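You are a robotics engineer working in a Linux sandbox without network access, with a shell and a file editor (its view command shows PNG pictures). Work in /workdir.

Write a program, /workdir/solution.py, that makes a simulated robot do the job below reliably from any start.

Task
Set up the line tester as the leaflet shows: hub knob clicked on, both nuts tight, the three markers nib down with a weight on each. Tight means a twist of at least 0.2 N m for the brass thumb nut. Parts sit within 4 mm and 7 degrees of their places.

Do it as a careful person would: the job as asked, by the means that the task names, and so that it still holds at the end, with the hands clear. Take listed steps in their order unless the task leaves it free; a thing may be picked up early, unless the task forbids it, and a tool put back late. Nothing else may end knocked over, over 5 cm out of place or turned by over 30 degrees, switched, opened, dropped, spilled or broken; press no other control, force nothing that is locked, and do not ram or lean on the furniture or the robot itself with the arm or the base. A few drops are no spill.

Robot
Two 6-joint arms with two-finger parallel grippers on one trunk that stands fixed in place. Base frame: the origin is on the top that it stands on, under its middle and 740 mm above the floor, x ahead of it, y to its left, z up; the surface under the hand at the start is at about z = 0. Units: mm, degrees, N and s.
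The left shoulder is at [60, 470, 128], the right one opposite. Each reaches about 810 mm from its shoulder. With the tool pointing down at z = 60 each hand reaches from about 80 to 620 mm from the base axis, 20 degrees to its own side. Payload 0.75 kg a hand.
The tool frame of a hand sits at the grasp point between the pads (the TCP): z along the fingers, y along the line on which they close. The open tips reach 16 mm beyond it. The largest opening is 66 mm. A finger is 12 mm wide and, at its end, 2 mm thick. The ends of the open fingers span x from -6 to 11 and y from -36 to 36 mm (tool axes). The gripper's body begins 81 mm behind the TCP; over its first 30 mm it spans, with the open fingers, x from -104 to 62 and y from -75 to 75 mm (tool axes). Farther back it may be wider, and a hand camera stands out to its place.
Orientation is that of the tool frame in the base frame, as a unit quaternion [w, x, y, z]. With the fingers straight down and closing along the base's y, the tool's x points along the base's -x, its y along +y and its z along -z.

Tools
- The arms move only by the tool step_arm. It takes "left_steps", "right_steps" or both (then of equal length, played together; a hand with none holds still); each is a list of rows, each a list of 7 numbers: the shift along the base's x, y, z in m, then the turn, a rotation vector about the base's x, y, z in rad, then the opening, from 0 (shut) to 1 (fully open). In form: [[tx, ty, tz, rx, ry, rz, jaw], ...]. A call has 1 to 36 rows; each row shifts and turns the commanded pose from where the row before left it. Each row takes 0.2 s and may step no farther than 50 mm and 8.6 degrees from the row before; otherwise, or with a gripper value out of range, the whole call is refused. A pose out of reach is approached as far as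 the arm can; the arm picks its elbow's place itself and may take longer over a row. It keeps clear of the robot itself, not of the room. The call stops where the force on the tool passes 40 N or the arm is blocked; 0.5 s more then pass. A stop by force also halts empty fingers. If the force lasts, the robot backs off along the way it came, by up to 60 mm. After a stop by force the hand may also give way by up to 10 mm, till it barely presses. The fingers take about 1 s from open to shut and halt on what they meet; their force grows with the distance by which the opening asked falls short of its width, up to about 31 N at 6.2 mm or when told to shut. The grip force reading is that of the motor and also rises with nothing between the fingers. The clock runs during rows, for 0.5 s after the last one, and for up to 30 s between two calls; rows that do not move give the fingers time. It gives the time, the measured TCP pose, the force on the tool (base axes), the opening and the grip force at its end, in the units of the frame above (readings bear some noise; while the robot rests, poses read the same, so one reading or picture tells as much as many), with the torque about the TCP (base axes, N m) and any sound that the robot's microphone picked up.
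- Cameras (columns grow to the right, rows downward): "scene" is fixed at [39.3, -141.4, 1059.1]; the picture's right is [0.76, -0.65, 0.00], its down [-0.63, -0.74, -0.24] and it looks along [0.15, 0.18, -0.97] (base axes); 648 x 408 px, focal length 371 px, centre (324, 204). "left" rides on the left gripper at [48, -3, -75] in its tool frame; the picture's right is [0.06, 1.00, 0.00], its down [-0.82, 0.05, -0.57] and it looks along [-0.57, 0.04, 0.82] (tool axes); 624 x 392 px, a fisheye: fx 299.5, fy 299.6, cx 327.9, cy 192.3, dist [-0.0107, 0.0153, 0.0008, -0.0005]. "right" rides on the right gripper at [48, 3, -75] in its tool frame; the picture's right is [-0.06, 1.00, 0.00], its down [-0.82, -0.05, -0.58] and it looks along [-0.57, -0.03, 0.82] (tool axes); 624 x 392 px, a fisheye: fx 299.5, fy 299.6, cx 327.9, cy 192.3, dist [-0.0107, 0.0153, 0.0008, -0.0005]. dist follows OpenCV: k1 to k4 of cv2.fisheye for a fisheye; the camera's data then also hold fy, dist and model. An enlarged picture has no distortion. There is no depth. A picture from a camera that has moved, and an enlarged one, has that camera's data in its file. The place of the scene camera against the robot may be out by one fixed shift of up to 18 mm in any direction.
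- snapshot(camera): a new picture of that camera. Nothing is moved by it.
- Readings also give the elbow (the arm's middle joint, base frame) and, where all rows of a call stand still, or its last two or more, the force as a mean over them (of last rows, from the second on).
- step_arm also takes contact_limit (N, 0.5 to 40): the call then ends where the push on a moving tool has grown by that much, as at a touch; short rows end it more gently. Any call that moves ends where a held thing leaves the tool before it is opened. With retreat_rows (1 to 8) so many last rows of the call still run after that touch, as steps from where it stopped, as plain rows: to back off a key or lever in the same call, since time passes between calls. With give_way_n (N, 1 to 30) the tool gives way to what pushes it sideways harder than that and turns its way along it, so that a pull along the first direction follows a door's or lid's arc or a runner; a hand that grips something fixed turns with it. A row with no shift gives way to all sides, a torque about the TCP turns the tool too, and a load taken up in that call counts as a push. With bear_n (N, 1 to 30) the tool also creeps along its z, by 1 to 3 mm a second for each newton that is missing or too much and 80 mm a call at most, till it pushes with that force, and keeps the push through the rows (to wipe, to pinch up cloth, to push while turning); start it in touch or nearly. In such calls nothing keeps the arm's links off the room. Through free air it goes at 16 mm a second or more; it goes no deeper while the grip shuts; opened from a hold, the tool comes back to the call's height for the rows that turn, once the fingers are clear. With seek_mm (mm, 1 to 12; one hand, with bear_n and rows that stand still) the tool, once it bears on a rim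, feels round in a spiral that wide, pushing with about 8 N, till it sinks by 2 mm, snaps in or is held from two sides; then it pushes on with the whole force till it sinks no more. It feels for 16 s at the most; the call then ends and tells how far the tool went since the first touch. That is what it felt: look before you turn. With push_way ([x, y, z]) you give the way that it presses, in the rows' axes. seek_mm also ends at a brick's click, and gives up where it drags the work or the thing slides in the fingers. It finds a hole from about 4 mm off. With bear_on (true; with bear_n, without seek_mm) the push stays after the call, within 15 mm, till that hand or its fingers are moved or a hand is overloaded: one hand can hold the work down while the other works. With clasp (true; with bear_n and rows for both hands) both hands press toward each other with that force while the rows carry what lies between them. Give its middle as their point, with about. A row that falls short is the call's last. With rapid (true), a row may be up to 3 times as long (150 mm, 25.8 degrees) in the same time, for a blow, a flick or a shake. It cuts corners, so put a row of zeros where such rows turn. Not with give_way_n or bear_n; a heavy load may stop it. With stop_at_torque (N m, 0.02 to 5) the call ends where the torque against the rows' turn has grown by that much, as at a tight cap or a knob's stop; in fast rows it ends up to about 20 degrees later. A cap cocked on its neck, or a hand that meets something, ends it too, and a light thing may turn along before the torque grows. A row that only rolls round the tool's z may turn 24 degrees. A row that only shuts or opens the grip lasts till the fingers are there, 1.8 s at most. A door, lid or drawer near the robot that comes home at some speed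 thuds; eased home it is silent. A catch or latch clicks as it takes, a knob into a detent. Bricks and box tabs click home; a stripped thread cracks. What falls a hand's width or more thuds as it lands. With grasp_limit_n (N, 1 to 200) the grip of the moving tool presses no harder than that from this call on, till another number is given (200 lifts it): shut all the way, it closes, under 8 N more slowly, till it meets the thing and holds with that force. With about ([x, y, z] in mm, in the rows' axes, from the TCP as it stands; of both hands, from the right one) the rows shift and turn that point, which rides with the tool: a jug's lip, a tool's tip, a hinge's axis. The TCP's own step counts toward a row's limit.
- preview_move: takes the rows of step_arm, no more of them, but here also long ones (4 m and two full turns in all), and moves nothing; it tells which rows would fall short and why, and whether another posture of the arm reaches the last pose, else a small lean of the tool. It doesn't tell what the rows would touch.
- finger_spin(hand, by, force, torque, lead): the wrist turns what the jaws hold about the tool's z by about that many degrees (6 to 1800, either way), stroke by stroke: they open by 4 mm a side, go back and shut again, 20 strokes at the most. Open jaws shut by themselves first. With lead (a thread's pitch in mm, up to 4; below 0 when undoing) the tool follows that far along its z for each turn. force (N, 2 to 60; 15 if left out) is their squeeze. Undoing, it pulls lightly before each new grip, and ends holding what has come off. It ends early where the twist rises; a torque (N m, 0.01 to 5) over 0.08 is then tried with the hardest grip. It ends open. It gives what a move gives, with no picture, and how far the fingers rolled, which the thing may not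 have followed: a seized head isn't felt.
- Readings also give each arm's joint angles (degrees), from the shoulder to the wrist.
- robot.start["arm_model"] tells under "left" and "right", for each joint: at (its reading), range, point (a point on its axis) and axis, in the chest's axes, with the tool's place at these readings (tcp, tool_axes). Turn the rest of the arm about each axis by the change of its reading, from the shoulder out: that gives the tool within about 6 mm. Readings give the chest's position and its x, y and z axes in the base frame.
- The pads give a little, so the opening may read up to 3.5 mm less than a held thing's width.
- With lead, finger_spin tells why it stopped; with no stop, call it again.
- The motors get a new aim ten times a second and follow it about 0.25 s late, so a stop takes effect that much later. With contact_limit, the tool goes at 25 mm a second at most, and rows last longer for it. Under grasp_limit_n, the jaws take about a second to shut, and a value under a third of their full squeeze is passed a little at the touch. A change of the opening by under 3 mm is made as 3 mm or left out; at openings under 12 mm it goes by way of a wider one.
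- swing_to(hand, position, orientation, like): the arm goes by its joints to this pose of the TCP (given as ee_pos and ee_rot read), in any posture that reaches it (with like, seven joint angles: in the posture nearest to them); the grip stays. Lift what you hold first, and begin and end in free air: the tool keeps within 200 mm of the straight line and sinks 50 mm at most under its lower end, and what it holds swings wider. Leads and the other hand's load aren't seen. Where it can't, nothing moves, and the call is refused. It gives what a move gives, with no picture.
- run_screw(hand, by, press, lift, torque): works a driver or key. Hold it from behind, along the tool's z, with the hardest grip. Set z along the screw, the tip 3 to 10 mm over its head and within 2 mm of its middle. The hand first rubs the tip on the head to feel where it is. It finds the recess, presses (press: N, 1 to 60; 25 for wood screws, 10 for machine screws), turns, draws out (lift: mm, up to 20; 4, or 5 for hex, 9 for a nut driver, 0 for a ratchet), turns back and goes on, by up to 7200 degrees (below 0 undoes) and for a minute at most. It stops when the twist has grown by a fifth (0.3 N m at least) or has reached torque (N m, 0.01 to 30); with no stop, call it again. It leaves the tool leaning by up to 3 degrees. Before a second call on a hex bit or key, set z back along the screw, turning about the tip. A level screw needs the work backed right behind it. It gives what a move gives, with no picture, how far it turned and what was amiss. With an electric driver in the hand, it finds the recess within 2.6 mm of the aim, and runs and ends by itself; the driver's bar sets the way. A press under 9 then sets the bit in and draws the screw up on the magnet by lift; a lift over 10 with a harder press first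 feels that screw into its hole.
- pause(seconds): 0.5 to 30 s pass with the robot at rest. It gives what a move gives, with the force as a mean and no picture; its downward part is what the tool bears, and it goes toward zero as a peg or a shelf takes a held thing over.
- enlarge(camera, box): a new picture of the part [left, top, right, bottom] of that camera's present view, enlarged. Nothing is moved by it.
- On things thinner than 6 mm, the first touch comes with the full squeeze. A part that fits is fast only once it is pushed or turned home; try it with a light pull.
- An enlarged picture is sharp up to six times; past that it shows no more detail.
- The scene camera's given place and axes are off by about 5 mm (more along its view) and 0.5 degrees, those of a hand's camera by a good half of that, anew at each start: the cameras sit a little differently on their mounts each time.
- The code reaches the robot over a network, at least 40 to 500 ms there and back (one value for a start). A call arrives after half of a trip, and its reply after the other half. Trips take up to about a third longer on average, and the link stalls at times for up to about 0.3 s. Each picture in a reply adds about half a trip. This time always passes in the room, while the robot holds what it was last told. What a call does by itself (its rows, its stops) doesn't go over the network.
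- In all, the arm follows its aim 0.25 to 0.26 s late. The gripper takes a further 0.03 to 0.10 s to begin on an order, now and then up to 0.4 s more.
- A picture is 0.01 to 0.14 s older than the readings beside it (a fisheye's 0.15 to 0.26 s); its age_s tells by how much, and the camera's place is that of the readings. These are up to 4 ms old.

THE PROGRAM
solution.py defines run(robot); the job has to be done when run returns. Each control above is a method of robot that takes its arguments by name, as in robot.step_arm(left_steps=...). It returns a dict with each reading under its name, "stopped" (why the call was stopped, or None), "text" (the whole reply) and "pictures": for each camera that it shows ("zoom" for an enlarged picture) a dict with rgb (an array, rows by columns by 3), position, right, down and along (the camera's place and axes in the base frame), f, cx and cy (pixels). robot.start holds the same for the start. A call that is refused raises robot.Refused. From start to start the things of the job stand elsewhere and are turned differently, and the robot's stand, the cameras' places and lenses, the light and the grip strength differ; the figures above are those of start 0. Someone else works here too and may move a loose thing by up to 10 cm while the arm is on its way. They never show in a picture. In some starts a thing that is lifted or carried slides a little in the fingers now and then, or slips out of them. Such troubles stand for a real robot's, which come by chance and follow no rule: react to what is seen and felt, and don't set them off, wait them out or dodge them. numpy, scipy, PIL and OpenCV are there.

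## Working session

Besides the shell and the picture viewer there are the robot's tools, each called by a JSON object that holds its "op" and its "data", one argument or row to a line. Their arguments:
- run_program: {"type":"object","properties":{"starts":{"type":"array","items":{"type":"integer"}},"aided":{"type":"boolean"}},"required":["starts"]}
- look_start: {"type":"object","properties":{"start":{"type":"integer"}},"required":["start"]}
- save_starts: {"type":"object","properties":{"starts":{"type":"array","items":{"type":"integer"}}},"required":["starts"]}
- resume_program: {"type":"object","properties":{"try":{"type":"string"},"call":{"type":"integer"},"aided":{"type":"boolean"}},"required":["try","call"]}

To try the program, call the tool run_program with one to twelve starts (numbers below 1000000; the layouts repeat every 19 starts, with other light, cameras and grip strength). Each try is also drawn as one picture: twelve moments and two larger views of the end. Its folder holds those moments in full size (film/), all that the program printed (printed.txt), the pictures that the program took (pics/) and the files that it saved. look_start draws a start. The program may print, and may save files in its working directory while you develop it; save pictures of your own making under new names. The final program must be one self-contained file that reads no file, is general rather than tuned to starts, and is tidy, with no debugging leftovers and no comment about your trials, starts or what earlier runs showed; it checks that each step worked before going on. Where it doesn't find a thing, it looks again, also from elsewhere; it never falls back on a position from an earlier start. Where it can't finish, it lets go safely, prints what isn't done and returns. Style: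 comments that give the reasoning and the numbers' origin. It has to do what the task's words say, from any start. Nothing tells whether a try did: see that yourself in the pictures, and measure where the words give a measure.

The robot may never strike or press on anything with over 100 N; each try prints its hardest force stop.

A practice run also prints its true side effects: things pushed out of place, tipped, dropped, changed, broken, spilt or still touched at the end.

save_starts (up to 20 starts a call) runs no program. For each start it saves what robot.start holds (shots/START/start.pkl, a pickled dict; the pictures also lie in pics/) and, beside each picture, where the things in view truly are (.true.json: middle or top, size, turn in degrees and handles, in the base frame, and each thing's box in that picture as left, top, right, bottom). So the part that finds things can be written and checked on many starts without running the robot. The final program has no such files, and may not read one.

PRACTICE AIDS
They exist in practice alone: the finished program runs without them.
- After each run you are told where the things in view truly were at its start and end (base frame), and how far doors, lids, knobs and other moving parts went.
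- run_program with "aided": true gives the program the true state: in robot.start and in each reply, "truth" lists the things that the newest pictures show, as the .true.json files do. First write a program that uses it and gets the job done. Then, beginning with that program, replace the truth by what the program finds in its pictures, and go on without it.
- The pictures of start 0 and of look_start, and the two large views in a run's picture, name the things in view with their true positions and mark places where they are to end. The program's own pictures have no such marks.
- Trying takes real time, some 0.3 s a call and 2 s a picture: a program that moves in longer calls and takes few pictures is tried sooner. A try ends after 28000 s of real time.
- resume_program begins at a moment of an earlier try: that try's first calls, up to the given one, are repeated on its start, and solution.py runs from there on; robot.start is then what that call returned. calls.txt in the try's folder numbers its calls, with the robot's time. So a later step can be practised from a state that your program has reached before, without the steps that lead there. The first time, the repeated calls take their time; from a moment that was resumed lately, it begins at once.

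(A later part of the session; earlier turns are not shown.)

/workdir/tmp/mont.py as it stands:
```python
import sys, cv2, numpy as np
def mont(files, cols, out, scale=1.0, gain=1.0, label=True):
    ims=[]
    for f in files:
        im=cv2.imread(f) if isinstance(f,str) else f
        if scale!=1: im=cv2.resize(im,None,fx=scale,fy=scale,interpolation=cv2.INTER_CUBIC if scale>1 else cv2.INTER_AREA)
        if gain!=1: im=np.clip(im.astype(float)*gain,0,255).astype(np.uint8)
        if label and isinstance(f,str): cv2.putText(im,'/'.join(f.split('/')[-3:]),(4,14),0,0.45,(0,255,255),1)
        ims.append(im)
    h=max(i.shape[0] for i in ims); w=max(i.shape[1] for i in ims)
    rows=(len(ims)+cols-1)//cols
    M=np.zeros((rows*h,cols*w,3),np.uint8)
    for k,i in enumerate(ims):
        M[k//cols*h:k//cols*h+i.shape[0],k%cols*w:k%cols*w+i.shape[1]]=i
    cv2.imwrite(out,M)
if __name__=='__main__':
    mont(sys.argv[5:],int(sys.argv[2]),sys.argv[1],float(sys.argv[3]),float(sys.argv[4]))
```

View /workdir/runs/002_start5/film.png

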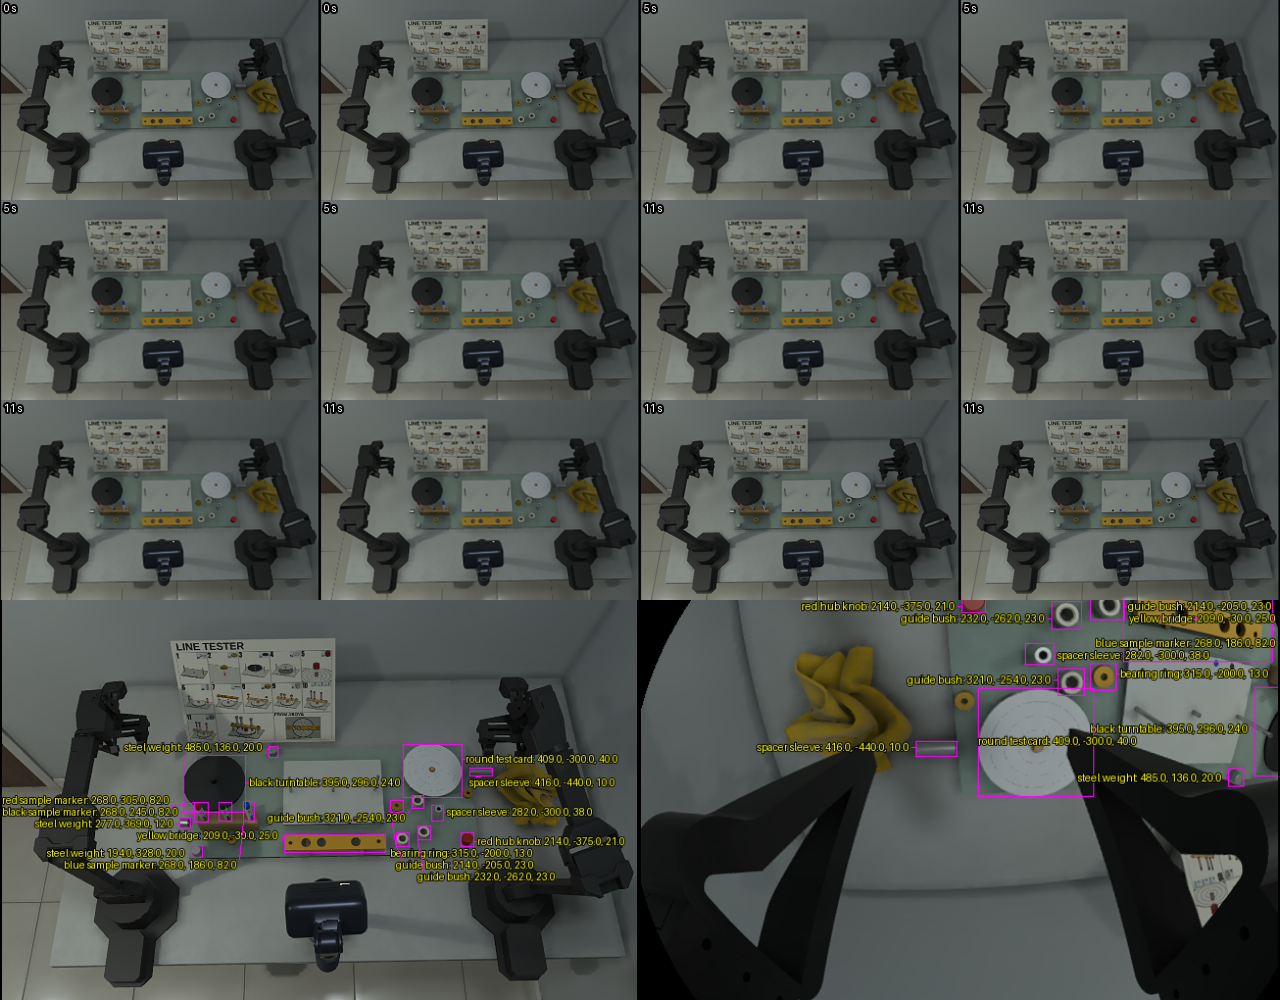

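```bash
cd /workdir; python3 tmp/mont.py tmp/m1.png 3 1 1.3 runs/002_start5/pics/0{02,03,04,05,06,07,08,09,11}_zoom.png; python3 tmp/mont.py tmp/m2.png 3 1 1.4 runs/002_start5/pics/0{12,13,14,16,17,18,15,19}_zoom.png
```

```text
(no output)
```

View /workdir/tmp/m1.png

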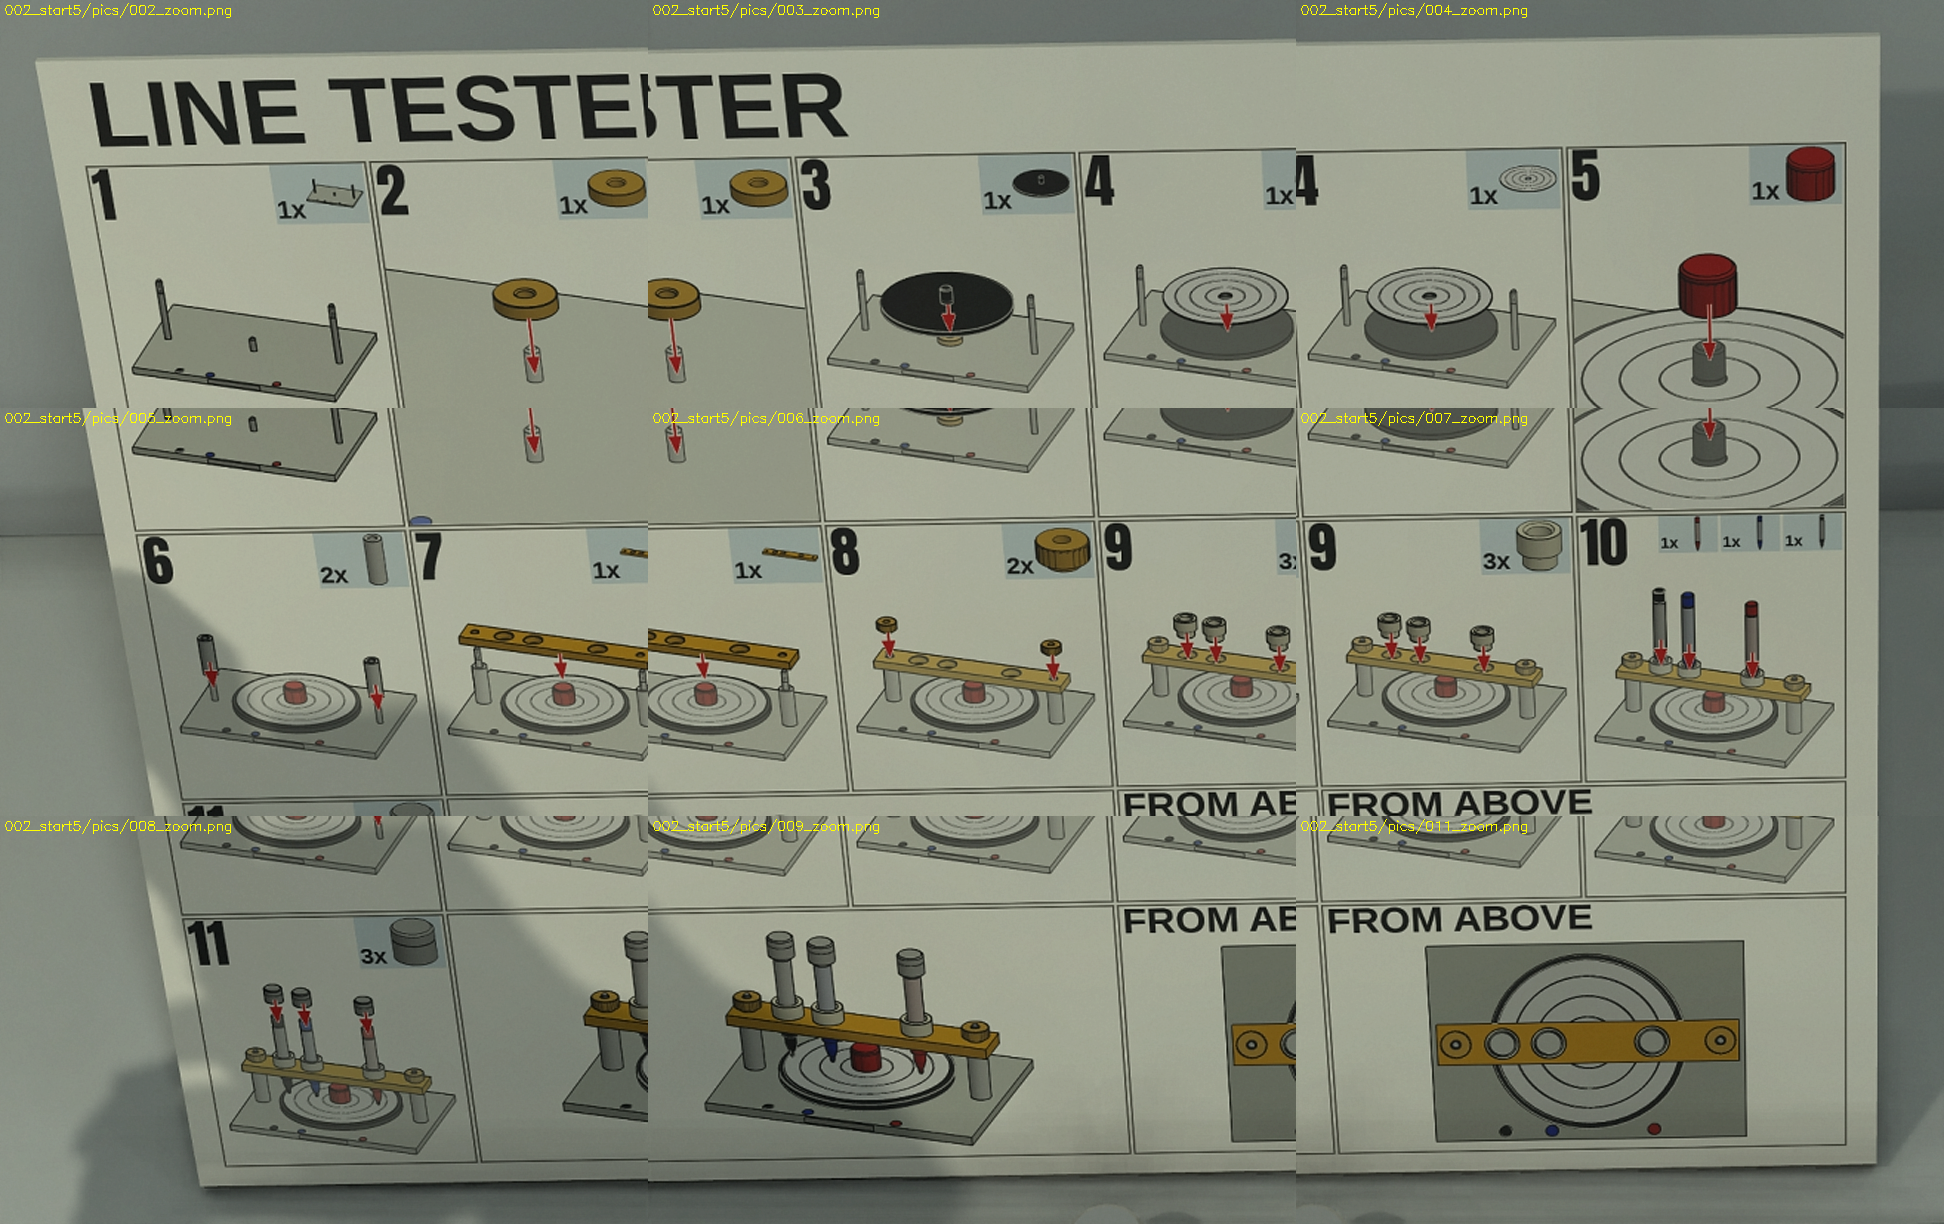

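View /workdir/tmp/m2.png

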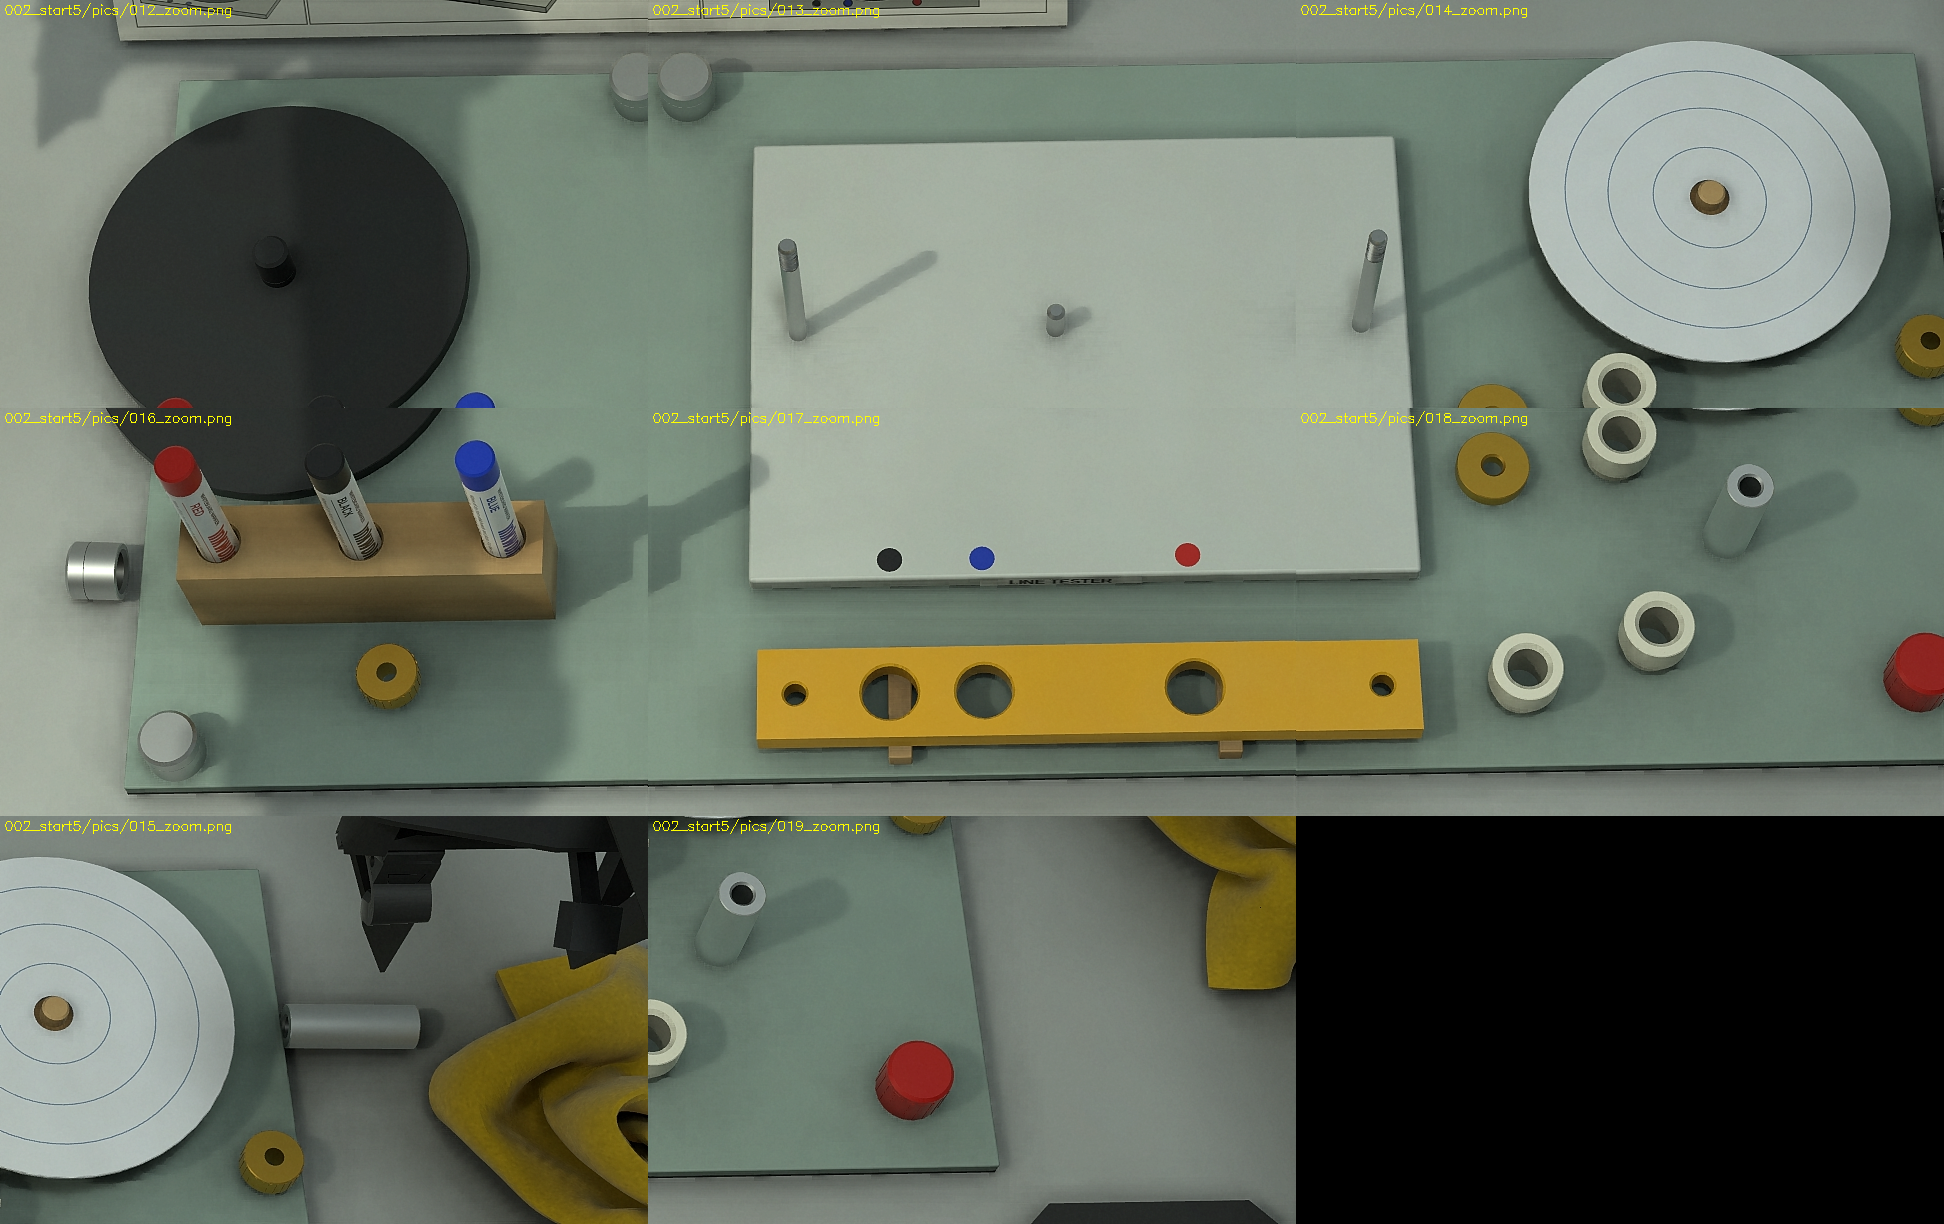

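```bash
cd /workdir; cat > solution.py <<'E'
import time, os, numpy as np, pickle
def run(robot):
    print(os.getcwd(), os.listdir('.'))
    def call(n, **k):
        t=time.time()
        try:
            r=getattr(robot,n)(**k)
        except robot.Refused as e:
            print('REFUSED',n,e); return
        t1=time.time()
        print('>>',n,round(t1-t,2),type(r),type(r['pictures']),list(r['pictures']),[a for a in r if a not in robot.start]); print(r['text'][:1500])
        print('truth',[(t['name'],t.get('centre'),t.get('size')) for t in r.get('truth',[])] if isinstance(r.get('truth'),list) else r.get('truth'))
        return r
    call('enlarge',camera='scene', box=[440,180,500,220])
    call('enlarge',camera='scene', box=[270,150,400,240])
    call('step_arm',right_steps=[[0.005,0.03,-0.015,0,0,0,1]]*12)
    call('pause',seconds=0.5)
    call('snapshot',camera='right')
    call('enlarge',camera='right',box=[150,0,500,220])
    call('enlarge',camera='scene', box=[270,110,430,210])
    call('swing_to',hand='right',position=[300,-250,200],orientation=[0,0,1,0])
    call('preview_move',right_steps=[[0.5,0.03,-0.015,0,0,0,1]])
    call('step_arm',right_steps=[[0,0,0,0,0,0,0]])
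    call('step_arm',right_steps=[[0,0,0,0,0,0,0.5]])
E
```

```text
(no output)
```

{"op": "run_program", "data": {
  "starts": [5],
  "aided": true
}}

```text
start 5: the program ran to its end; ended at 14 s after 11 calls; force stops 0; side effects: none; picture: runs/003_start5/film.png
truly, at the start (base frame, mm): bearing ring middle [315.0, -200.0, 13.0], turned 172.0 degrees; black turntable middle [395.0, 296.0, 24.0], turned 90.0 degrees; round test card middle [409.0, -300.0, 40.0], turned -90.0 degrees; spacer sleeve middle [282.0, -300.0, 38.0], turned 73.0 degrees; spacer sleeve middle [416.0, -440.0, 10.0], turned -1.0 degrees; yellow bridge middle [209.0, -30.0, 25.0], turned -90.0 degrees; guide bush middle [214.0, -205.0, 23.0], turned -90.0 degrees; black sample marker middle [268.0, 245.0, 82.0], turned -90.0 degrees; steel weight middle [485.0, 136.0, 20.0], turned -100.0 degrees; guide bush middle [321.0, -254.0, 23.0], turned -161.0 degrees; blue sample marker middle [268.0, 186.0, 82.0], turned -90.0 degrees; steel weight middle [277.0, 369.0, 12.0], turned -3.0 degrees; guide bush middle [232.0, -262.0, 23.0], turned 26.0 degrees; red sample marker middle [268.0, 305.0, 82.0], turned -90.0 degrees; steel weight middle [194.0, 328.0, 20.0], turned 135.0 degrees; red hub knob middle [214.0, -375.0, 21.0], turned -90.0 degrees
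truly, at the end (base frame, mm): bearing ring middle [315.0, -200.0, 13.0], turned 172.0 degrees; black turntable middle [395.0, 296.0, 24.0], turned 90.0 degrees; round test card middle [409.0, -300.0, 40.0], turned -90.0 degrees; spacer sleeve middle [282.0, -300.0, 38.0], turned 73.0 degrees; yellow bridge middle [209.0, -30.0, 25.0], turned -90.0 degrees; guide bush middle [214.0, -205.0, 23.0], turned -90.0 degrees; black sample marker middle [268.0, 245.0, 82.0], turned -90.0 degrees; steel weight middle [485.0, 136.0, 20.0], turned -100.0 degrees; guide bush middle [321.0, -254.0, 23.0], turned -161.0 degrees; blue sample marker middle [268.0, 186.0, 82.0], turned -90.0 degrees; steel weight middle [277.0, 369.0, 12.0], turned -3.0 degrees; guide bush middle [232.0, -262.0, 23.0], turned 26.0 degrees; red sample marker middle [268.0, 305.0, 82.0], turned -90.0 degrees; steel weight middle [194.0, 328.0, 20.0], turned 135.0 degrees; red hub knob middle [214.0, -375.0, 21.0], turned -90.0 degrees; brass thumb nut middle [345.0, -394.0, 17.0], turned -103.0 degrees
8.0, 245.0, 82.0], [16.0, 16.0, 138.0]), ('steel weight', [485.0, 136.0, 20.0], [25.0, 25.0, 22.0]), ('guide bush', [321.0, -254.0, 23.0], [30.0, 30.0, 28.0]), ('blue sample marker', [268.0, 186.0, 82.0], [16.0, 16.0, 138.0]), ('steel weight', [277.0, 369.0, 12.0], [25.0, 25.0, 22.0]), ('guide bush', [232.0, -262.0, 23.0], [30.0, 30.0, 28.0]), ('red sample marker', [268.0, 305.0, 82.0], [16.0, 16.0, 138.0]), ('steel weight', [194.0, 328.0, 20.0], [25.0, 25.0, 22.0]), ('red hub knob', [214.0, -375.0, 21.0], [28.0, 28.0, 24.0])]
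>> step_arm 0.88 <class 'dict'> <class 'dict'> [] ['left_mean force', 'right_mean force', "right joints allow a turn about the tool's z of"]
time: 13.8
left_ee_pos: [395.3, 470.3, 203.3]
left_ee_rot: [-0.007, 0.0, 1.0, -0.001]
left_wrist_force: [1.1, -0.1, -0.1]
left_mean force: [1.73, -0.1, 1.1]
left_ft_torque: [-0.02, 0.11, 0.01]
left_grip_width: 66.0
left_grip_force: 0.0
left_joint angles: [-0.1, -3.8, 0.0, 99.3, 0.1, 85.4, -0.2]
left_elbow: [98.9, 470.1, 431.1]
right_ee_pos: [300.3, -249.8, 193.3]
right_ee_rot: [-0.009, 0.001, 1.0, -0.008]
right_wrist_force: [5.2, 3.9, 1.2]
right_mean force: [5.77, 5.19, 2.07]
right_ft_torque: [-0.14, 0.1, -0.01]
right_grip_width: 33.0
right_grip_force: 0.1
right_joint angles: [42.5, -5.0, 0.0, 102.5, 0.1, 83.9, 42.5]
right_elbow: [84.0, -448.1, 432.0]
right joints allow a turn about the tool's z of: [130.0, -210.0]
chest position: [0.1, -0.0, 128.0]
chest axes: [[1.0, 0.0, 0.0], [0.0, 1.0, 0.0], [0.0, 0.0, 1.0]]
truth [('bearing ring', [315.0, -200.0, 13.0], [32.0, 32.0, 8.0]), ('black turntable', [395.0, 296.0, 24.0], [170.0, 170.0, 30.0]), ('round test card', [409.0, -300.0, 40.0], [160.0, 160.0, 2.0]), ('spacer sleeve', [282.0, -300.0, 38.0], [20.0, 20.0, 58.0]), ('spacer sleeve', [416.0, -440.0, 10.0], [20.0, 20.0, 58.0]), ('yellow bridge', [209.0, -30.0, 25.0], [260.0, 40.0, 12.0]), ('guide bush', [214.0, -205.0, 23.0], [30.0, 30.0, 28.0]), ('black sample marker', [268.0, 245.0, 82.0], [16.0, 16.0, 138.0]), ('steel weight', [485.0, 136.0, 20.0], [25.0, 25.0, 22.0]), ('guide bush', [321.0, -254.0, 23.0], [30.0, 30.0, 28.0]), ('blue sample marker', [268.0, 186.0, 82.0], [16.0, 16.0, 138.0]), ('steel weight', [277.0, 369.0, 12.0], [25.0, 25.0, 22.0]), ('guide bush', [232.0, -262.0, 23.0], [30.0, 30.0, 28.0]), ('red sample marker',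 [268.0, 305.0, 82.0], [16.0, 16.0, 138.0]), ('steel weight', [194.0, 328.0, 20.0], [25.0, 25.0, 22.0]), ('red hub knob', [214.0, -375.0, 21.0], [28.0, 28.0, 24.0])]
```

```bash
cd /workdir; d=$(ls -d runs/* | tail -1); grep -v "^left_\|^chest" $d/printed.txt | cut -c1-700; ls $d/pics; cat $d/calls.txt
```

```text
/workdir/runs/003_start5 ['.link', 'solution.py', 'printed.txt', 'pics']
>> enlarge 0.38 <class 'dict'> <class 'dict'> ['zoom'] ['10.20 times; it has an f, cx and cy of its own']
10.20 times; it has an f, cx and cy of its own
truth [('bearing ring', [315.0, -200.0, 13.0], [32.0, 32.0, 8.0]), ('black turntable', [395.0, 296.0, 24.0], [170.0, 170.0, 30.0]), ('round test card', [409.0, -300.0, 40.0], [160.0, 160.0, 2.0]), ('spacer sleeve', [282.0, -300.0, 38.0], [20.0, 20.0, 58.0]), ('spacer sleeve', [416.0, -440.0, 10.0], [20.0, 20.0, 58.0]), ('yellow bridge', [209.0, -30.0, 25.0], [260.0, 40.0, 12.0]), ('guide bush', [214.0, -205.0, 23.0], [30.0, 30.0, 28.0]), ('black sample marker', [268.0, 245.0, 82.0], [16.0, 16.0, 138.0]), ('steel weight', [485.0, 136.0, 20.0], [25.0, 25.0, 22.0]), ('guide bush', [321.0, -254.0, 23.0], [30.0, 30.0, 28.0]), ('blue sample marker', [268.0, 186.0, 82.0], [16.0, 16.0, 138.0]), ('st
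>> enlarge 0.53 <class 'dict'> <class 'dict'> ['zoom'] ['4.53 times; it has an f, cx and cy of its own']
4.53 times; it has an f, cx and cy of its own
truth [('bearing ring', [315.0, -200.0, 13.0], [32.0, 32.0, 8.0]), ('black turntable', [395.0, 296.0, 24.0], [170.0, 170.0, 30.0]), ('round test card', [409.0, -300.0, 40.0], [160.0, 160.0, 2.0]), ('spacer sleeve', [282.0, -300.0, 38.0], [20.0, 20.0, 58.0]), ('spacer sleeve', [416.0, -440.0, 10.0], [20.0, 20.0, 58.0]), ('yellow bridge', [209.0, -30.0, 25.0], [260.0, 40.0, 12.0]), ('guide bush', [214.0, -205.0, 23.0], [30.0, 30.0, 28.0]), ('black sample marker', [268.0, 245.0, 82.0], [16.0, 16.0, 138.0]), ('steel weight', [485.0, 136.0, 20.0], [25.0, 25.0, 22.0]), ('guide bush', [321.0, -254.0, 23.0], [30.0, 30.0, 28.0]), ('blue sample marker', [268.0, 186.0, 82.0], [16.0, 16.0, 138.0]), ('st
>> step_arm 2.04 <class 'dict'> <class 'dict'> [] ["right joints allow a turn about the tool's z of"]
time: 4.4
right_ee_pos: [345.9, -28.2, 154.8]
right_ee_rot: [-0.006, -0.002, 1.0, -0.008]
right_wrist_force: [-7.9, -12.2, -4.5]
right_ft_torque: [0.08, -0.15, 0.01]
right_grip_width: 66.0
right_grip_force: 0.0
right_joint angles: [57.0, 38.0, 0.0, 46.8, 0.1, 96.3, 56.8]
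right_elbow: [186.0, -276.0, 327.9]
right joints allow a turn about the tool's z of: [110.0, -230.0]
truth [('bearing ring', [315.0, -200.0, 13.0], [32.0, 32.0, 8.0]), ('black turntable', [395.0, 296.0, 24.0], [170.0, 170.0, 30.0]), ('round test card', [409.0, -300.0, 40.0], [160.0, 160.0, 2.0]), ('spacer sleeve', [282.0, -300.0, 38.0], [20.0, 20.0, 58.0]), ('spacer sleeve', [416.0, -440.0, 10.0], [20.0, 20.0, 58.0]), ('yellow bridge', [209.0, -30.0, 25.0], [260.0, 40.0, 12.0]), ('guide bush', [214.0, -205.0, 23.0], [30.0, 30.0, 28.0]), ('black sample marker', [268.0, 245.0, 82.0], [16.0, 16.0, 138.0]), ('steel weight', [485.0, 136.0, 20.0], [25.0, 25.0, 22.0]), ('guide bush', [321.0, -254.0, 23.0], [30.0, 30.0, 28.0]), ('blue sample marker', [268.0, 186.0, 82.0], [16.0, 16.0, 138.0]), ('st
>> pause 0.64 <class 'dict'> <class 'dict'> [] ['left_mean force', 'right_mean force']
time: 5.8
right_ee_pos: [346.6, -27.1, 155.1]
right_ee_rot: [-0.006, -0.002, 1.0, -0.007]
right_wrist_force: [-9.3, -13.5, -5.0]
right_mean force: [-9.1, -12.9, -4.78]
right_ft_torque: [0.15, -0.16, 0.01]
right_grip_width: 66.0
right_grip_force: 0.0
right_joint angles: [57.0, 38.2, 0.0, 46.4, 0.1, 96.4, 56.8]
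right_elbow: [186.8, -274.9, 326.9]
truth [('bearing ring', [315.0, -200.0, 13.0], [32.0, 32.0, 8.0]), ('black turntable', [395.0, 296.0, 24.0], [170.0, 170.0, 30.0]), ('round test card', [409.0, -300.0, 40.0], [160.0, 160.0, 2.0]), ('spacer sleeve', [282.0, -300.0, 38.0], [20.0, 20.0, 58.0]), ('spacer sleeve', [416.0, -440.0, 10.0], [20.0, 20.0, 58.0]), ('yellow bridge', [209.0, -30.0, 25.0], [260.0, 40.0, 12.0]), ('guide bush', [214.0, -205.0, 23.0], [30.0, 30.0, 28.0]), ('black sample marker', [268.0, 245.0, 82.0], [16.0, 16.0, 138.0]), ('steel weight', [485.0, 136.0, 20.0], [25.0, 25.0, 22.0]), ('guide bush', [321.0, -254.0, 23.0], [30.0, 30.0, 28.0]), ('blue sample marker', [268.0, 186.0, 82.0], [16.0, 16.0, 138.0]), ('st
>> snapshot 0.79 <class 'dict'> <class 'dict'> ['right'] ['taken']
taken
truth [('bearing ring', [315.0, -200.0, 13.0], [32.0, 32.0, 8.0]), ('black turntable', [395.0, 296.0, 24.0], [170.0, 170.0, 30.0]), ('round test card', [409.0, -300.0, 40.0], [160.0, 160.0, 2.0]), ('spacer sleeve', [282.0, -300.0, 38.0], [20.0, 20.0, 58.0]), ('spacer sleeve', [416.0, -440.0, 10.0], [20.0, 20.0, 58.0]), ('yellow bridge', [209.0, -30.0, 25.0], [260.0, 40.0, 12.0]), ('guide bush', [214.0, -205.0, 23.0], [30.0, 30.0, 28.0]), ('black sample marker', [268.0, 245.0, 82.0], [16.0, 16.0, 138.0]), ('steel weight', [485.0, 136.0, 20.0], [25.0, 25.0, 22.0]), ('guide bush', [321.0, -254.0, 23.0], [30.0, 30.0, 28.0]), ('blue sample marker', [268.0, 186.0, 82.0], [16.0, 16.0, 138.0]), ('st
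>> enlarge 0.73 <class 'dict'> <class 'dict'> ['zoom'] ['1.31 times; it has an f, cx and cy of its own']
1.31 times; it has an f, cx and cy of its own
truth [('bearing ring', [315.0, -200.0, 13.0], [32.0, 32.0, 8.0]), ('black turntable', [395.0, 296.0, 24.0], [170.0, 170.0, 30.0]), ('round test card', [409.0, -300.0, 40.0], [160.0, 160.0, 2.0]), ('spacer sleeve', [282.0, -300.0, 38.0], [20.0, 20.0, 58.0]), ('spacer sleeve', [416.0, -440.0, 10.0], [20.0, 20.0, 58.0]), ('yellow bridge', [209.0, -30.0, 25.0], [260.0, 40.0, 12.0]), ('guide bush', [214.0, -205.0, 23.0], [30.0, 30.0, 28.0]), ('black sample marker', [268.0, 245.0, 82.0], [16.0, 16.0, 138.0]), ('steel weight', [485.0, 136.0, 20.0], [25.0, 25.0, 22.0]), ('guide bush', [321.0, -254.0, 23.0], [30.0, 30.0, 28.0]), ('blue sample marker', [268.0, 186.0, 82.0], [16.0, 16.0, 138.0]), ('st
>> enlarge 0.49 <class 'dict'> <class 'dict'> ['zoom'] ['4.05 times; it has an f, cx and cy of its own']
4.05 times; it has an f, cx and cy of its own
truth [('bearing ring', [315.0, -200.0, 13.0], [32.0, 32.0, 8.0]), ('black turntable', [395.0, 296.0, 24.0], [170.0, 170.0, 30.0]), ('round test card', [409.0, -300.0, 40.0], [160.0, 160.0, 2.0]), ('spacer sleeve', [282.0, -300.0, 38.0], [20.0, 20.0, 58.0]), ('spacer sleeve', [416.0, -440.0, 10.0], [20.0, 20.0, 58.0]), ('yellow bridge', [209.0, -30.0, 25.0], [260.0, 40.0, 12.0]), ('guide bush', [214.0, -205.0, 23.0], [30.0, 30.0, 28.0]), ('black sample marker', [268.0, 245.0, 82.0], [16.0, 16.0, 138.0]), ('steel weight', [485.0, 136.0, 20.0], [25.0, 25.0, 22.0]), ('guide bush', [321.0, -254.0, 23.0], [30.0, 30.0, 28.0]), ('blue sample marker', [268.0, 186.0, 82.0], [16.0, 16.0, 138.0]), ('st
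>> swing_to 1.33 <class 'dict'> <class 'dict'> [] []
time: 9.8
right_ee_pos: [300.3, -248.6, 193.1]
right_ee_rot: [-0.009, 0.001, 1.0, -0.008]
right_wrist_force: [4.9, 6.4, 0.9]
right_ft_torque: [-0.02, 0.2, -0.01]
right_grip_width: 66.0
right_grip_force: 0.0
right_joint angles: [42.6, -4.9, 0.0, 102.4, 0.1, 83.9, 42.7]
right_elbow: [84.8, -446.8, 432.1]
truth [('bearing ring', [315.0, -200.0, 13.0], [32.0, 32.0, 8.0]), ('black turntable', [395.0, 296.0, 24.0], [170.0, 170.0, 30.0]), ('round test card', [409.0, -300.0, 40.0], [160.0, 160.0, 2.0]), ('spacer sleeve', [282.0, -300.0, 38.0], [20.0, 20.0, 58.0]), ('spacer sleeve', [416.0, -440.0, 10.0], [20.0, 20.0, 58.0]), ('yellow bridge', [209.0, -30.0, 25.0], [260.0, 40.0, 12.0]), ('guide bush', [214.0, -205.0, 23.0], [30.0, 30.0, 28.0]), ('black sample marker', [268.0, 245.0, 82.0], [16.0, 16.0, 138.0]), ('steel weight', [485.0, 136.0, 20.0], [25.0, 25.0, 22.0]), ('guide bush', [321.0, -254.0, 23.0], [30.0, 30.0, 28.0]), ('blue sample marker', [268.0, 186.0, 82.0], [16.0, 16.0, 138.0]), ('st
>> preview_move 0.29 <class 'dict'> <class 'dict'> [] ['right hand would fall short']
right hand would fall short: row 1 (row 1: the arm is stretched; short by 248.0 mm and 0.0 degrees; no clear posture reaches the last pose from here)
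truth [('bearing ring', [315.0, -200.0, 13.0], [32.0, 32.0, 8.0]), ('black turntable', [395.0, 296.0, 24.0], [170.0, 170.0, 30.0]), ('round test card', [409.0, -300.0, 40.0], [160.0, 160.0, 2.0]), ('spacer sleeve', [282.0, -300.0, 38.0], [20.0, 20.0, 58.0]), ('spacer sleeve', [416.0, -440.0, 10.0], [20.0, 20.0, 58.0]), ('yellow bridge', [209.0, -30.0, 25.0], [260.0, 40.0, 12.0]), ('guide bush', [214.0, -205.0, 23.0], [30.0, 30.0, 28.0]), ('black sample marker', [268.0, 245.0, 82.0], [16.0, 16.0, 138.0]), ('steel weight', [485.0, 136.0, 20.0], [25.0, 25.0, 22.0]), ('guide bush', [321.0, -254.0, 23.0], [30.0, 30.0, 28.0]), ('blue sample marker', [268.0, 186.0, 82.0], [16.0, 16.0, 138.0]), ('st
>> step_arm 1.07 <class 'dict'> <class 'dict'> [] ['left_mean force', 'right_mean force', "right joints allow a turn about the tool's z of"]
time: 12.3
right_ee_pos: [300.3, -249.8, 193.3]
right_ee_rot: [-0.009, 0.001, 1.0, -0.008]
right_wrist_force: [5.0, 4.9, 2.9]
right_mean force: [5.88, 5.47, 2.0]
right_ft_torque: [-0.12, 0.14, 0.01]
right_grip_width: 0.0
right_grip_force: 23.0
right_joint angles: [42.5, -5.0, 0.0, 102.5, 0.1, 83.9, 42.5]
right_elbow: [84.0, -448.1, 432.0]
right joints allow a turn about the tool's z of: [130.0, -210.0]
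truth [('bearing ring', [315.0, -200.0, 13.0], [32.0, 32.0, 8.0]), ('black turntable', [395.0, 296.0, 24.0], [170.0, 170.0, 30.0]), ('round test card', [409.0, -300.0, 40.0], [160.0, 160.0, 2.0]), ('spacer sleeve', [282.0, -300.0, 38.0], [20.0, 20.0, 58.0]), ('spacer sleeve', [416.0, -440.0, 10.0], [20.0, 20.0, 58.0]), ('yellow bridge', [209.0, -30.0, 25.0], [260.0, 40.0, 12.0]), ('guide bush', [214.0, -205.0, 23.0], [30.0, 30.0, 28.0]), ('black sample marker', [268.0, 245.0, 82.0], [16.0, 16.0, 138.0]), ('steel weight', [485.0, 136.0, 20.0], [25.0, 25.0, 22.0]), ('guide bush', [321.0, -254.0, 23.0], [30.0, 30.0, 28.0]), ('blue sample marker', [268.0, 186.0, 82.0], [16.0, 16.0, 138.0]), ('st
>> step_arm 0.88 <class 'dict'> <class 'dict'> [] ['left_mean force', 'right_mean force', "right joints allow a turn about the tool's z of"]
time: 13.8
right_ee_pos: [300.3, -249.8, 193.3]
right_ee_rot: [-0.009, 0.001, 1.0, -0.008]
right_wrist_force: [5.2, 3.9, 1.2]
right_mean force: [5.77, 5.19, 2.07]
right_ft_torque: [-0.14, 0.1, -0.01]
right_grip_width: 33.0
right_grip_force: 0.1
right_joint angles: [42.5, -5.0, 0.0, 102.5, 0.1, 83.9, 42.5]
right_elbow: [84.0, -448.1, 432.0]
right joints allow a turn about the tool's z of: [130.0, -210.0]
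truth [('bearing ring', [315.0, -200.0, 13.0], [32.0, 32.0, 8.0]), ('black turntable', [395.0, 296.0, 24.0], [170.0, 170.0, 30.0]), ('round test card', [409.0, -300.0, 40.0], [160.0, 160.0, 2.0]), ('spacer sleeve', [282.0, -300.0, 38.0], [20.0, 20.0, 58.0]), ('spacer sleeve', [416.0, -440.0, 10.0], [20.0, 20.0, 58.0]), ('yellow bridge', [209.0, -30.0, 25.0], [260.0, 40.0, 12.0]), ('guide bush', [214.0, -205.0, 23.0], [30.0, 30.0, 28.0]), ('black sample marker', [268.0, 245.0, 82.0], [16.0, 16.0, 138.0]), ('steel weight', [485.0, 136.0, 20.0], [25.0, 25.0, 22.0]), ('guide bush', [321.0, -254.0, 23.0], [30.0, 30.0, 28.0]), ('blue sample marker', [268.0, 186.0, 82.0], [16.0, 16.0, 138.0]), ('st
000_left.json
000_left.png
000_right.json
000_right.png
000_scene.json
000_scene.png
001_zoom.json
001_zoom.png
002_zoom.json
002_zoom.png
006_right.json
006_right.png
007_zoom.json
007_zoom.png
008_zoom.json
008_zoom.png
1 0.2 s enlarge
2 0.8 s enlarge
3 4.4 s step_arm
4 5.8 s pause
5 6.2 s snapshot
6 6.8 s enlarge
7 7.4 s enlarge
8 9.8 s swing_to
9 10.3 s preview_move
10 12.3 s step_arm
11 13.8 s step_arm
```

```bash
cd /workdir; df -h . /tmp | cat; d=runs/003_start5/pics; python3 tmp/mont.py tmp/m1.png 2 1 1.3 $d/002_zoom.png $d/006_right.png $d/007_zoom.png $d/008_zoom.png; cat $d/006_right.json; echo; cat $d/007_zoom.json
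```

```text
Filesystem      Size  Used Avail Use% Mounted on
/dev/vda        252G  1.4G   80G   2% /
/dev/vda        252G  1.4G   80G   2% /
{"position": [300.0, -23.2, 231.8], "right": [0.0563, 0.9983, -0.0154], "down": [0.823, -0.0376, 0.5669], "along": [0.5653, -0.0446, -0.8237], "f": 299.5, "cx": 327.9, "cy": 192.3, "fy": 299.6, "dist": [-0.0107, 0.0153, 0.0008, -0.0005], "model": "fisheye", "age_s": 0.174}
{"position": [300.0, -23.2, 231.8], "right": [0.0563, 0.9983, -0.0154], "down": [0.823, -0.0376, 0.5669], "along": [0.5653, -0.0446, -0.8237], "f": 393.2, "cx": 318.7, "cy": 463.3, "age_s": 0.173}
```

View /workdir/tmp/m1.png

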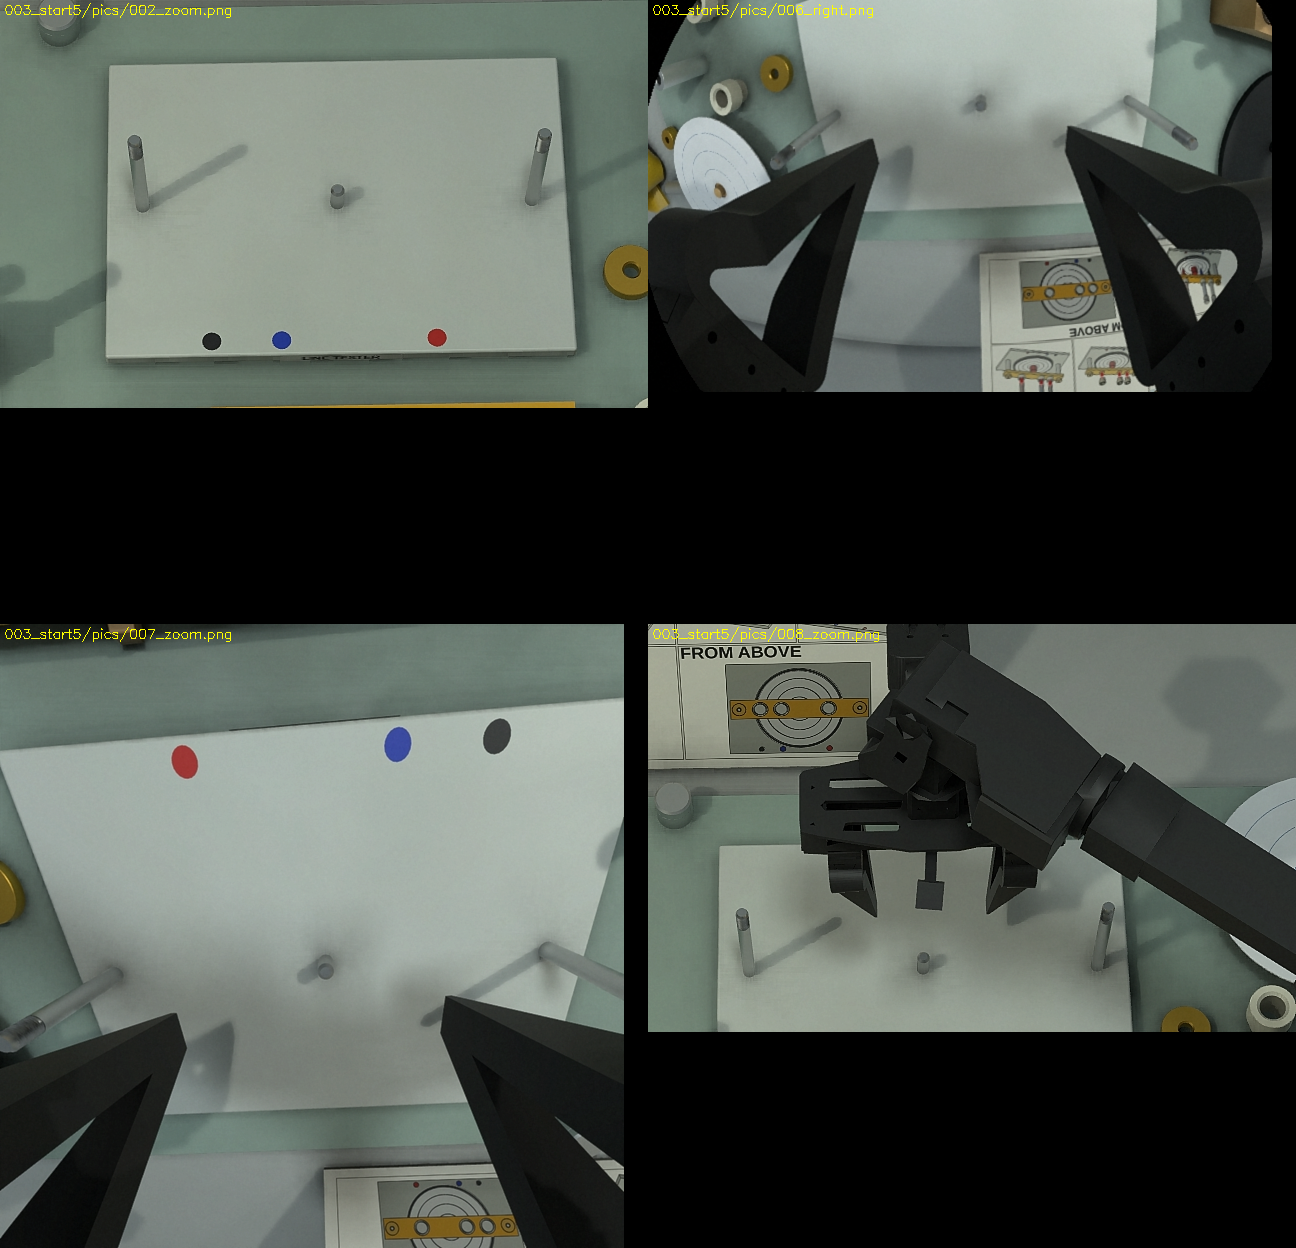

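```bash
cd /workdir; mkdir -p dev src; cat > dev/rec.py <<'E'
"""dev only: records every call and reply into log.pkl (stream of pickles)"""
import pickle, time, cv2, numpy as np
class Rec:
    def __init__(s, robot):
        s._r=robot; s.Refused=robot.Refused; s.start=robot.start; s._f=open('log.pkl','wb'); s.n=0
        s._put('start',{},robot.start,0)
    def _put(s,name,k,r,dt):
        if isinstance(r,dict):
            r=dict(r); r['pictures']={c:{**p,'rgb':cv2.imencode('.png',np.ascontiguousarray(p['rgb']),[cv2.IMWRITE_PNG_COMPRESSION,1])[1]} for c,p in r.get('pictures',{}).items()}
        pickle.dump((name,k,r,dt),s._f); s._f.flush()
    def note(s,tag,obj):
        pickle.dump(('note',tag,obj,0),s._f); s._f.flush()
    def __getattr__(s,name):
        fn=getattr(s._r,name)
        def f(**k):
            t=time.time()
            try: r=fn(**k)
            except s.Refused as e:
                s.n+=1; s._put(name,k,'REFUSED '+str(e),0); raise
            s.n+=1; s._put(name,k,r,time.time()-t); return r
        return f
def load(d,decode=True):
    out=[]
    with open(d+'/log.pkl','rb') as f:
        while True:
            try: e=pickle.load(f)
            except (EOFError,pickle.UnpicklingError): break
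            if decode and e[0]!='note' and isinstance(e[2],dict):
                for p in e[2]['pictures'].values(): p['rgb']=cv2.imdecode(p['rgb'],1)
            out.append(e)
    return out
def dec(p):
    return p if p['rgb'].ndim==3 else {**p,'rgb':cv2.imdecode(p['rgb'],1)}
def last(k=1):
    import glob
    return sorted(glob.glob('/workdir/runs/*'))[-k]
def rundir(n):
    import glob
    return glob.glob('/workdir/runs/%03d_*'%int(n))[0]
E
cp tmp/mont.py dev/mont.py
cat > dev/kin0.py <<'E'
import numpy as np
from scipy.spatial.transform import Rotation as Ro
def Rz(a): c,s=np.cos(a),np.sin(a); return np.array([[c,-s,0],[s,c,0],[0,0,1.]])
def Ry(a): c,s=np.cos(a),np.sin(a); return np.array([[c,0,s],[0,1.,0],[-s,0,c]])
def Rx(a): c,s=np.cos(a),np.sin(a); return np.array([[1.,0,0],[0,c,-s],[0,s,c]])
SH={'left':np.array([60,470,128.]),'right':np.array([60,-470,128.])}
def fk(h,q):
    R=Rz(q[0])@Ry(q[1]); p=SH[h]+R@[59.55,0,300]; R=R@Ry(q[2]); p=p+R@[0,0,300]; R=R@Rz(q[3])@Ry(q[4])@Rz(q[5])
    return p+R@[0,0,199.7],R
def ik(h,p,R):
    w=p-R[:,2]*199.7-SH[h]; a=np.arctan2(w[1],w[0]); r=np.hypot(*w[:2]); d=np.linalg.norm(w)
    L1=np.hypot(59.55,300); o=np.arctan2(59.55,300)
    e=np.arccos(np.clip((d*d-L1*L1-9e4)/(600*L1),-1,1))
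    s=np.arctan2(r,w[2])-np.arctan2(300*np.sin(e),L1+300*np.cos(e))
    M=(Rz(a)@Ry(s+e)).T@R
    return np.array([a,s-o,e+o,np.arctan2(M[1,2],M[0,2]),np.arccos(M[2,2]),np.arctan2(M[2,1],-M[2,0])])
def quatR(q): return Ro.from_quat(q,scalar_first=True).as_matrix()
def Rquat(R): return Ro.from_matrix(R).as_quat(scalar_first=True).tolist()
DOWN=np.diag([-1.,1,-1])
class A:
    def __init__(s,rb,h): s.rb=rb; s.h=h; s.jaw=1
    def swing(s,p,R):
        s.p=np.array(p,float); s.R=R; return s.rb.swing_to(hand=s.h,position=list(map(float,p)),orientation=Rquat(R))
    def go(s,p,R=None,still=0,mm=30,**k):
        R=s.R if R is None else R
        d=np.array(p,float)-s.p; w=Ro.from_matrix(R@s.R.T).as_rotvec()
        n=int(max(1,np.ceil(np.linalg.norm(d)/mm),np.ceil(np.linalg.norm(w)/0.14)))
        rows=[[*map(float,d/n/1000),*map(float,w/n),s.jaw]]*n+[[0,0,0,0,0,0,s.jaw]]*still
        s.p=np.array(p,float); s.R=R
        return s.rb.step_arm(**{s.h+'_steps':rows},**k)
E
cat > solution.py <<'E'
import sys; sys.path.insert(0,'/workdir/dev')
from rec import Rec
from kin0 import *
def run(robot):
    rb=Rec(robot); rng=np.random.default_rng(0)
    for y in (140,200):
        for x in (170,270,370): rb.enlarge(camera='scene', box=[x,y,x+102,y+64])
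    rb.enlarge(camera='scene', box=[270,150,400,240]); rb.enlarge(camera='scene', box=[170,110,500,310])
    for h,sg in (('right',-1),('left',1)):
        a=A(rb,h); look=lambda: rb.enlarge(camera=h,box=[120,0,530,200])
        a.swing([330,-30+sg*60,230],DOWN); rb.pause(seconds=1); look()
        for j in (1,0.5,0.25,0,1):
            a.jaw=j; a.go(a.p); rb.enlarge(camera=h,box=[190,100,460,250]); 
        rb.snapshot(camera=h)
        for b in ([300,-40,360,20],[300,0,360,2],[0,0,624,392]):
            try: rb.enlarge(camera=h,box=b)
            except rb.Refused as e: print(b,e)
        for i in range(22):
            p=[rng.uniform(280,390),-30+sg*rng.uniform(-60,220),rng.uniform(185,230)]
            R=Ro.from_rotvec([rng.normal(0,.15),rng.normal(0.0,.12),0]).as_matrix()@Rz(-sg*rng.uniform(-0.6,2.2))@DOWN
            a.go(p,R,still=5); look()
        if h=='right':
            a.go([350,-50,170],DOWN,still=5); look()
            q=ik(h,a.p,a.R)
            for j in range(6):
                st=np.radians(0.25 if j<3 else 0.7)
                for d in [1]*3+[-1]*6+[1]*3:
                    q[j]+=d*st; a.go(*fk(h,q),still=3); look()
        a.go([330,sg*400,280],DOWN)
E
```

```text
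(no output)
```

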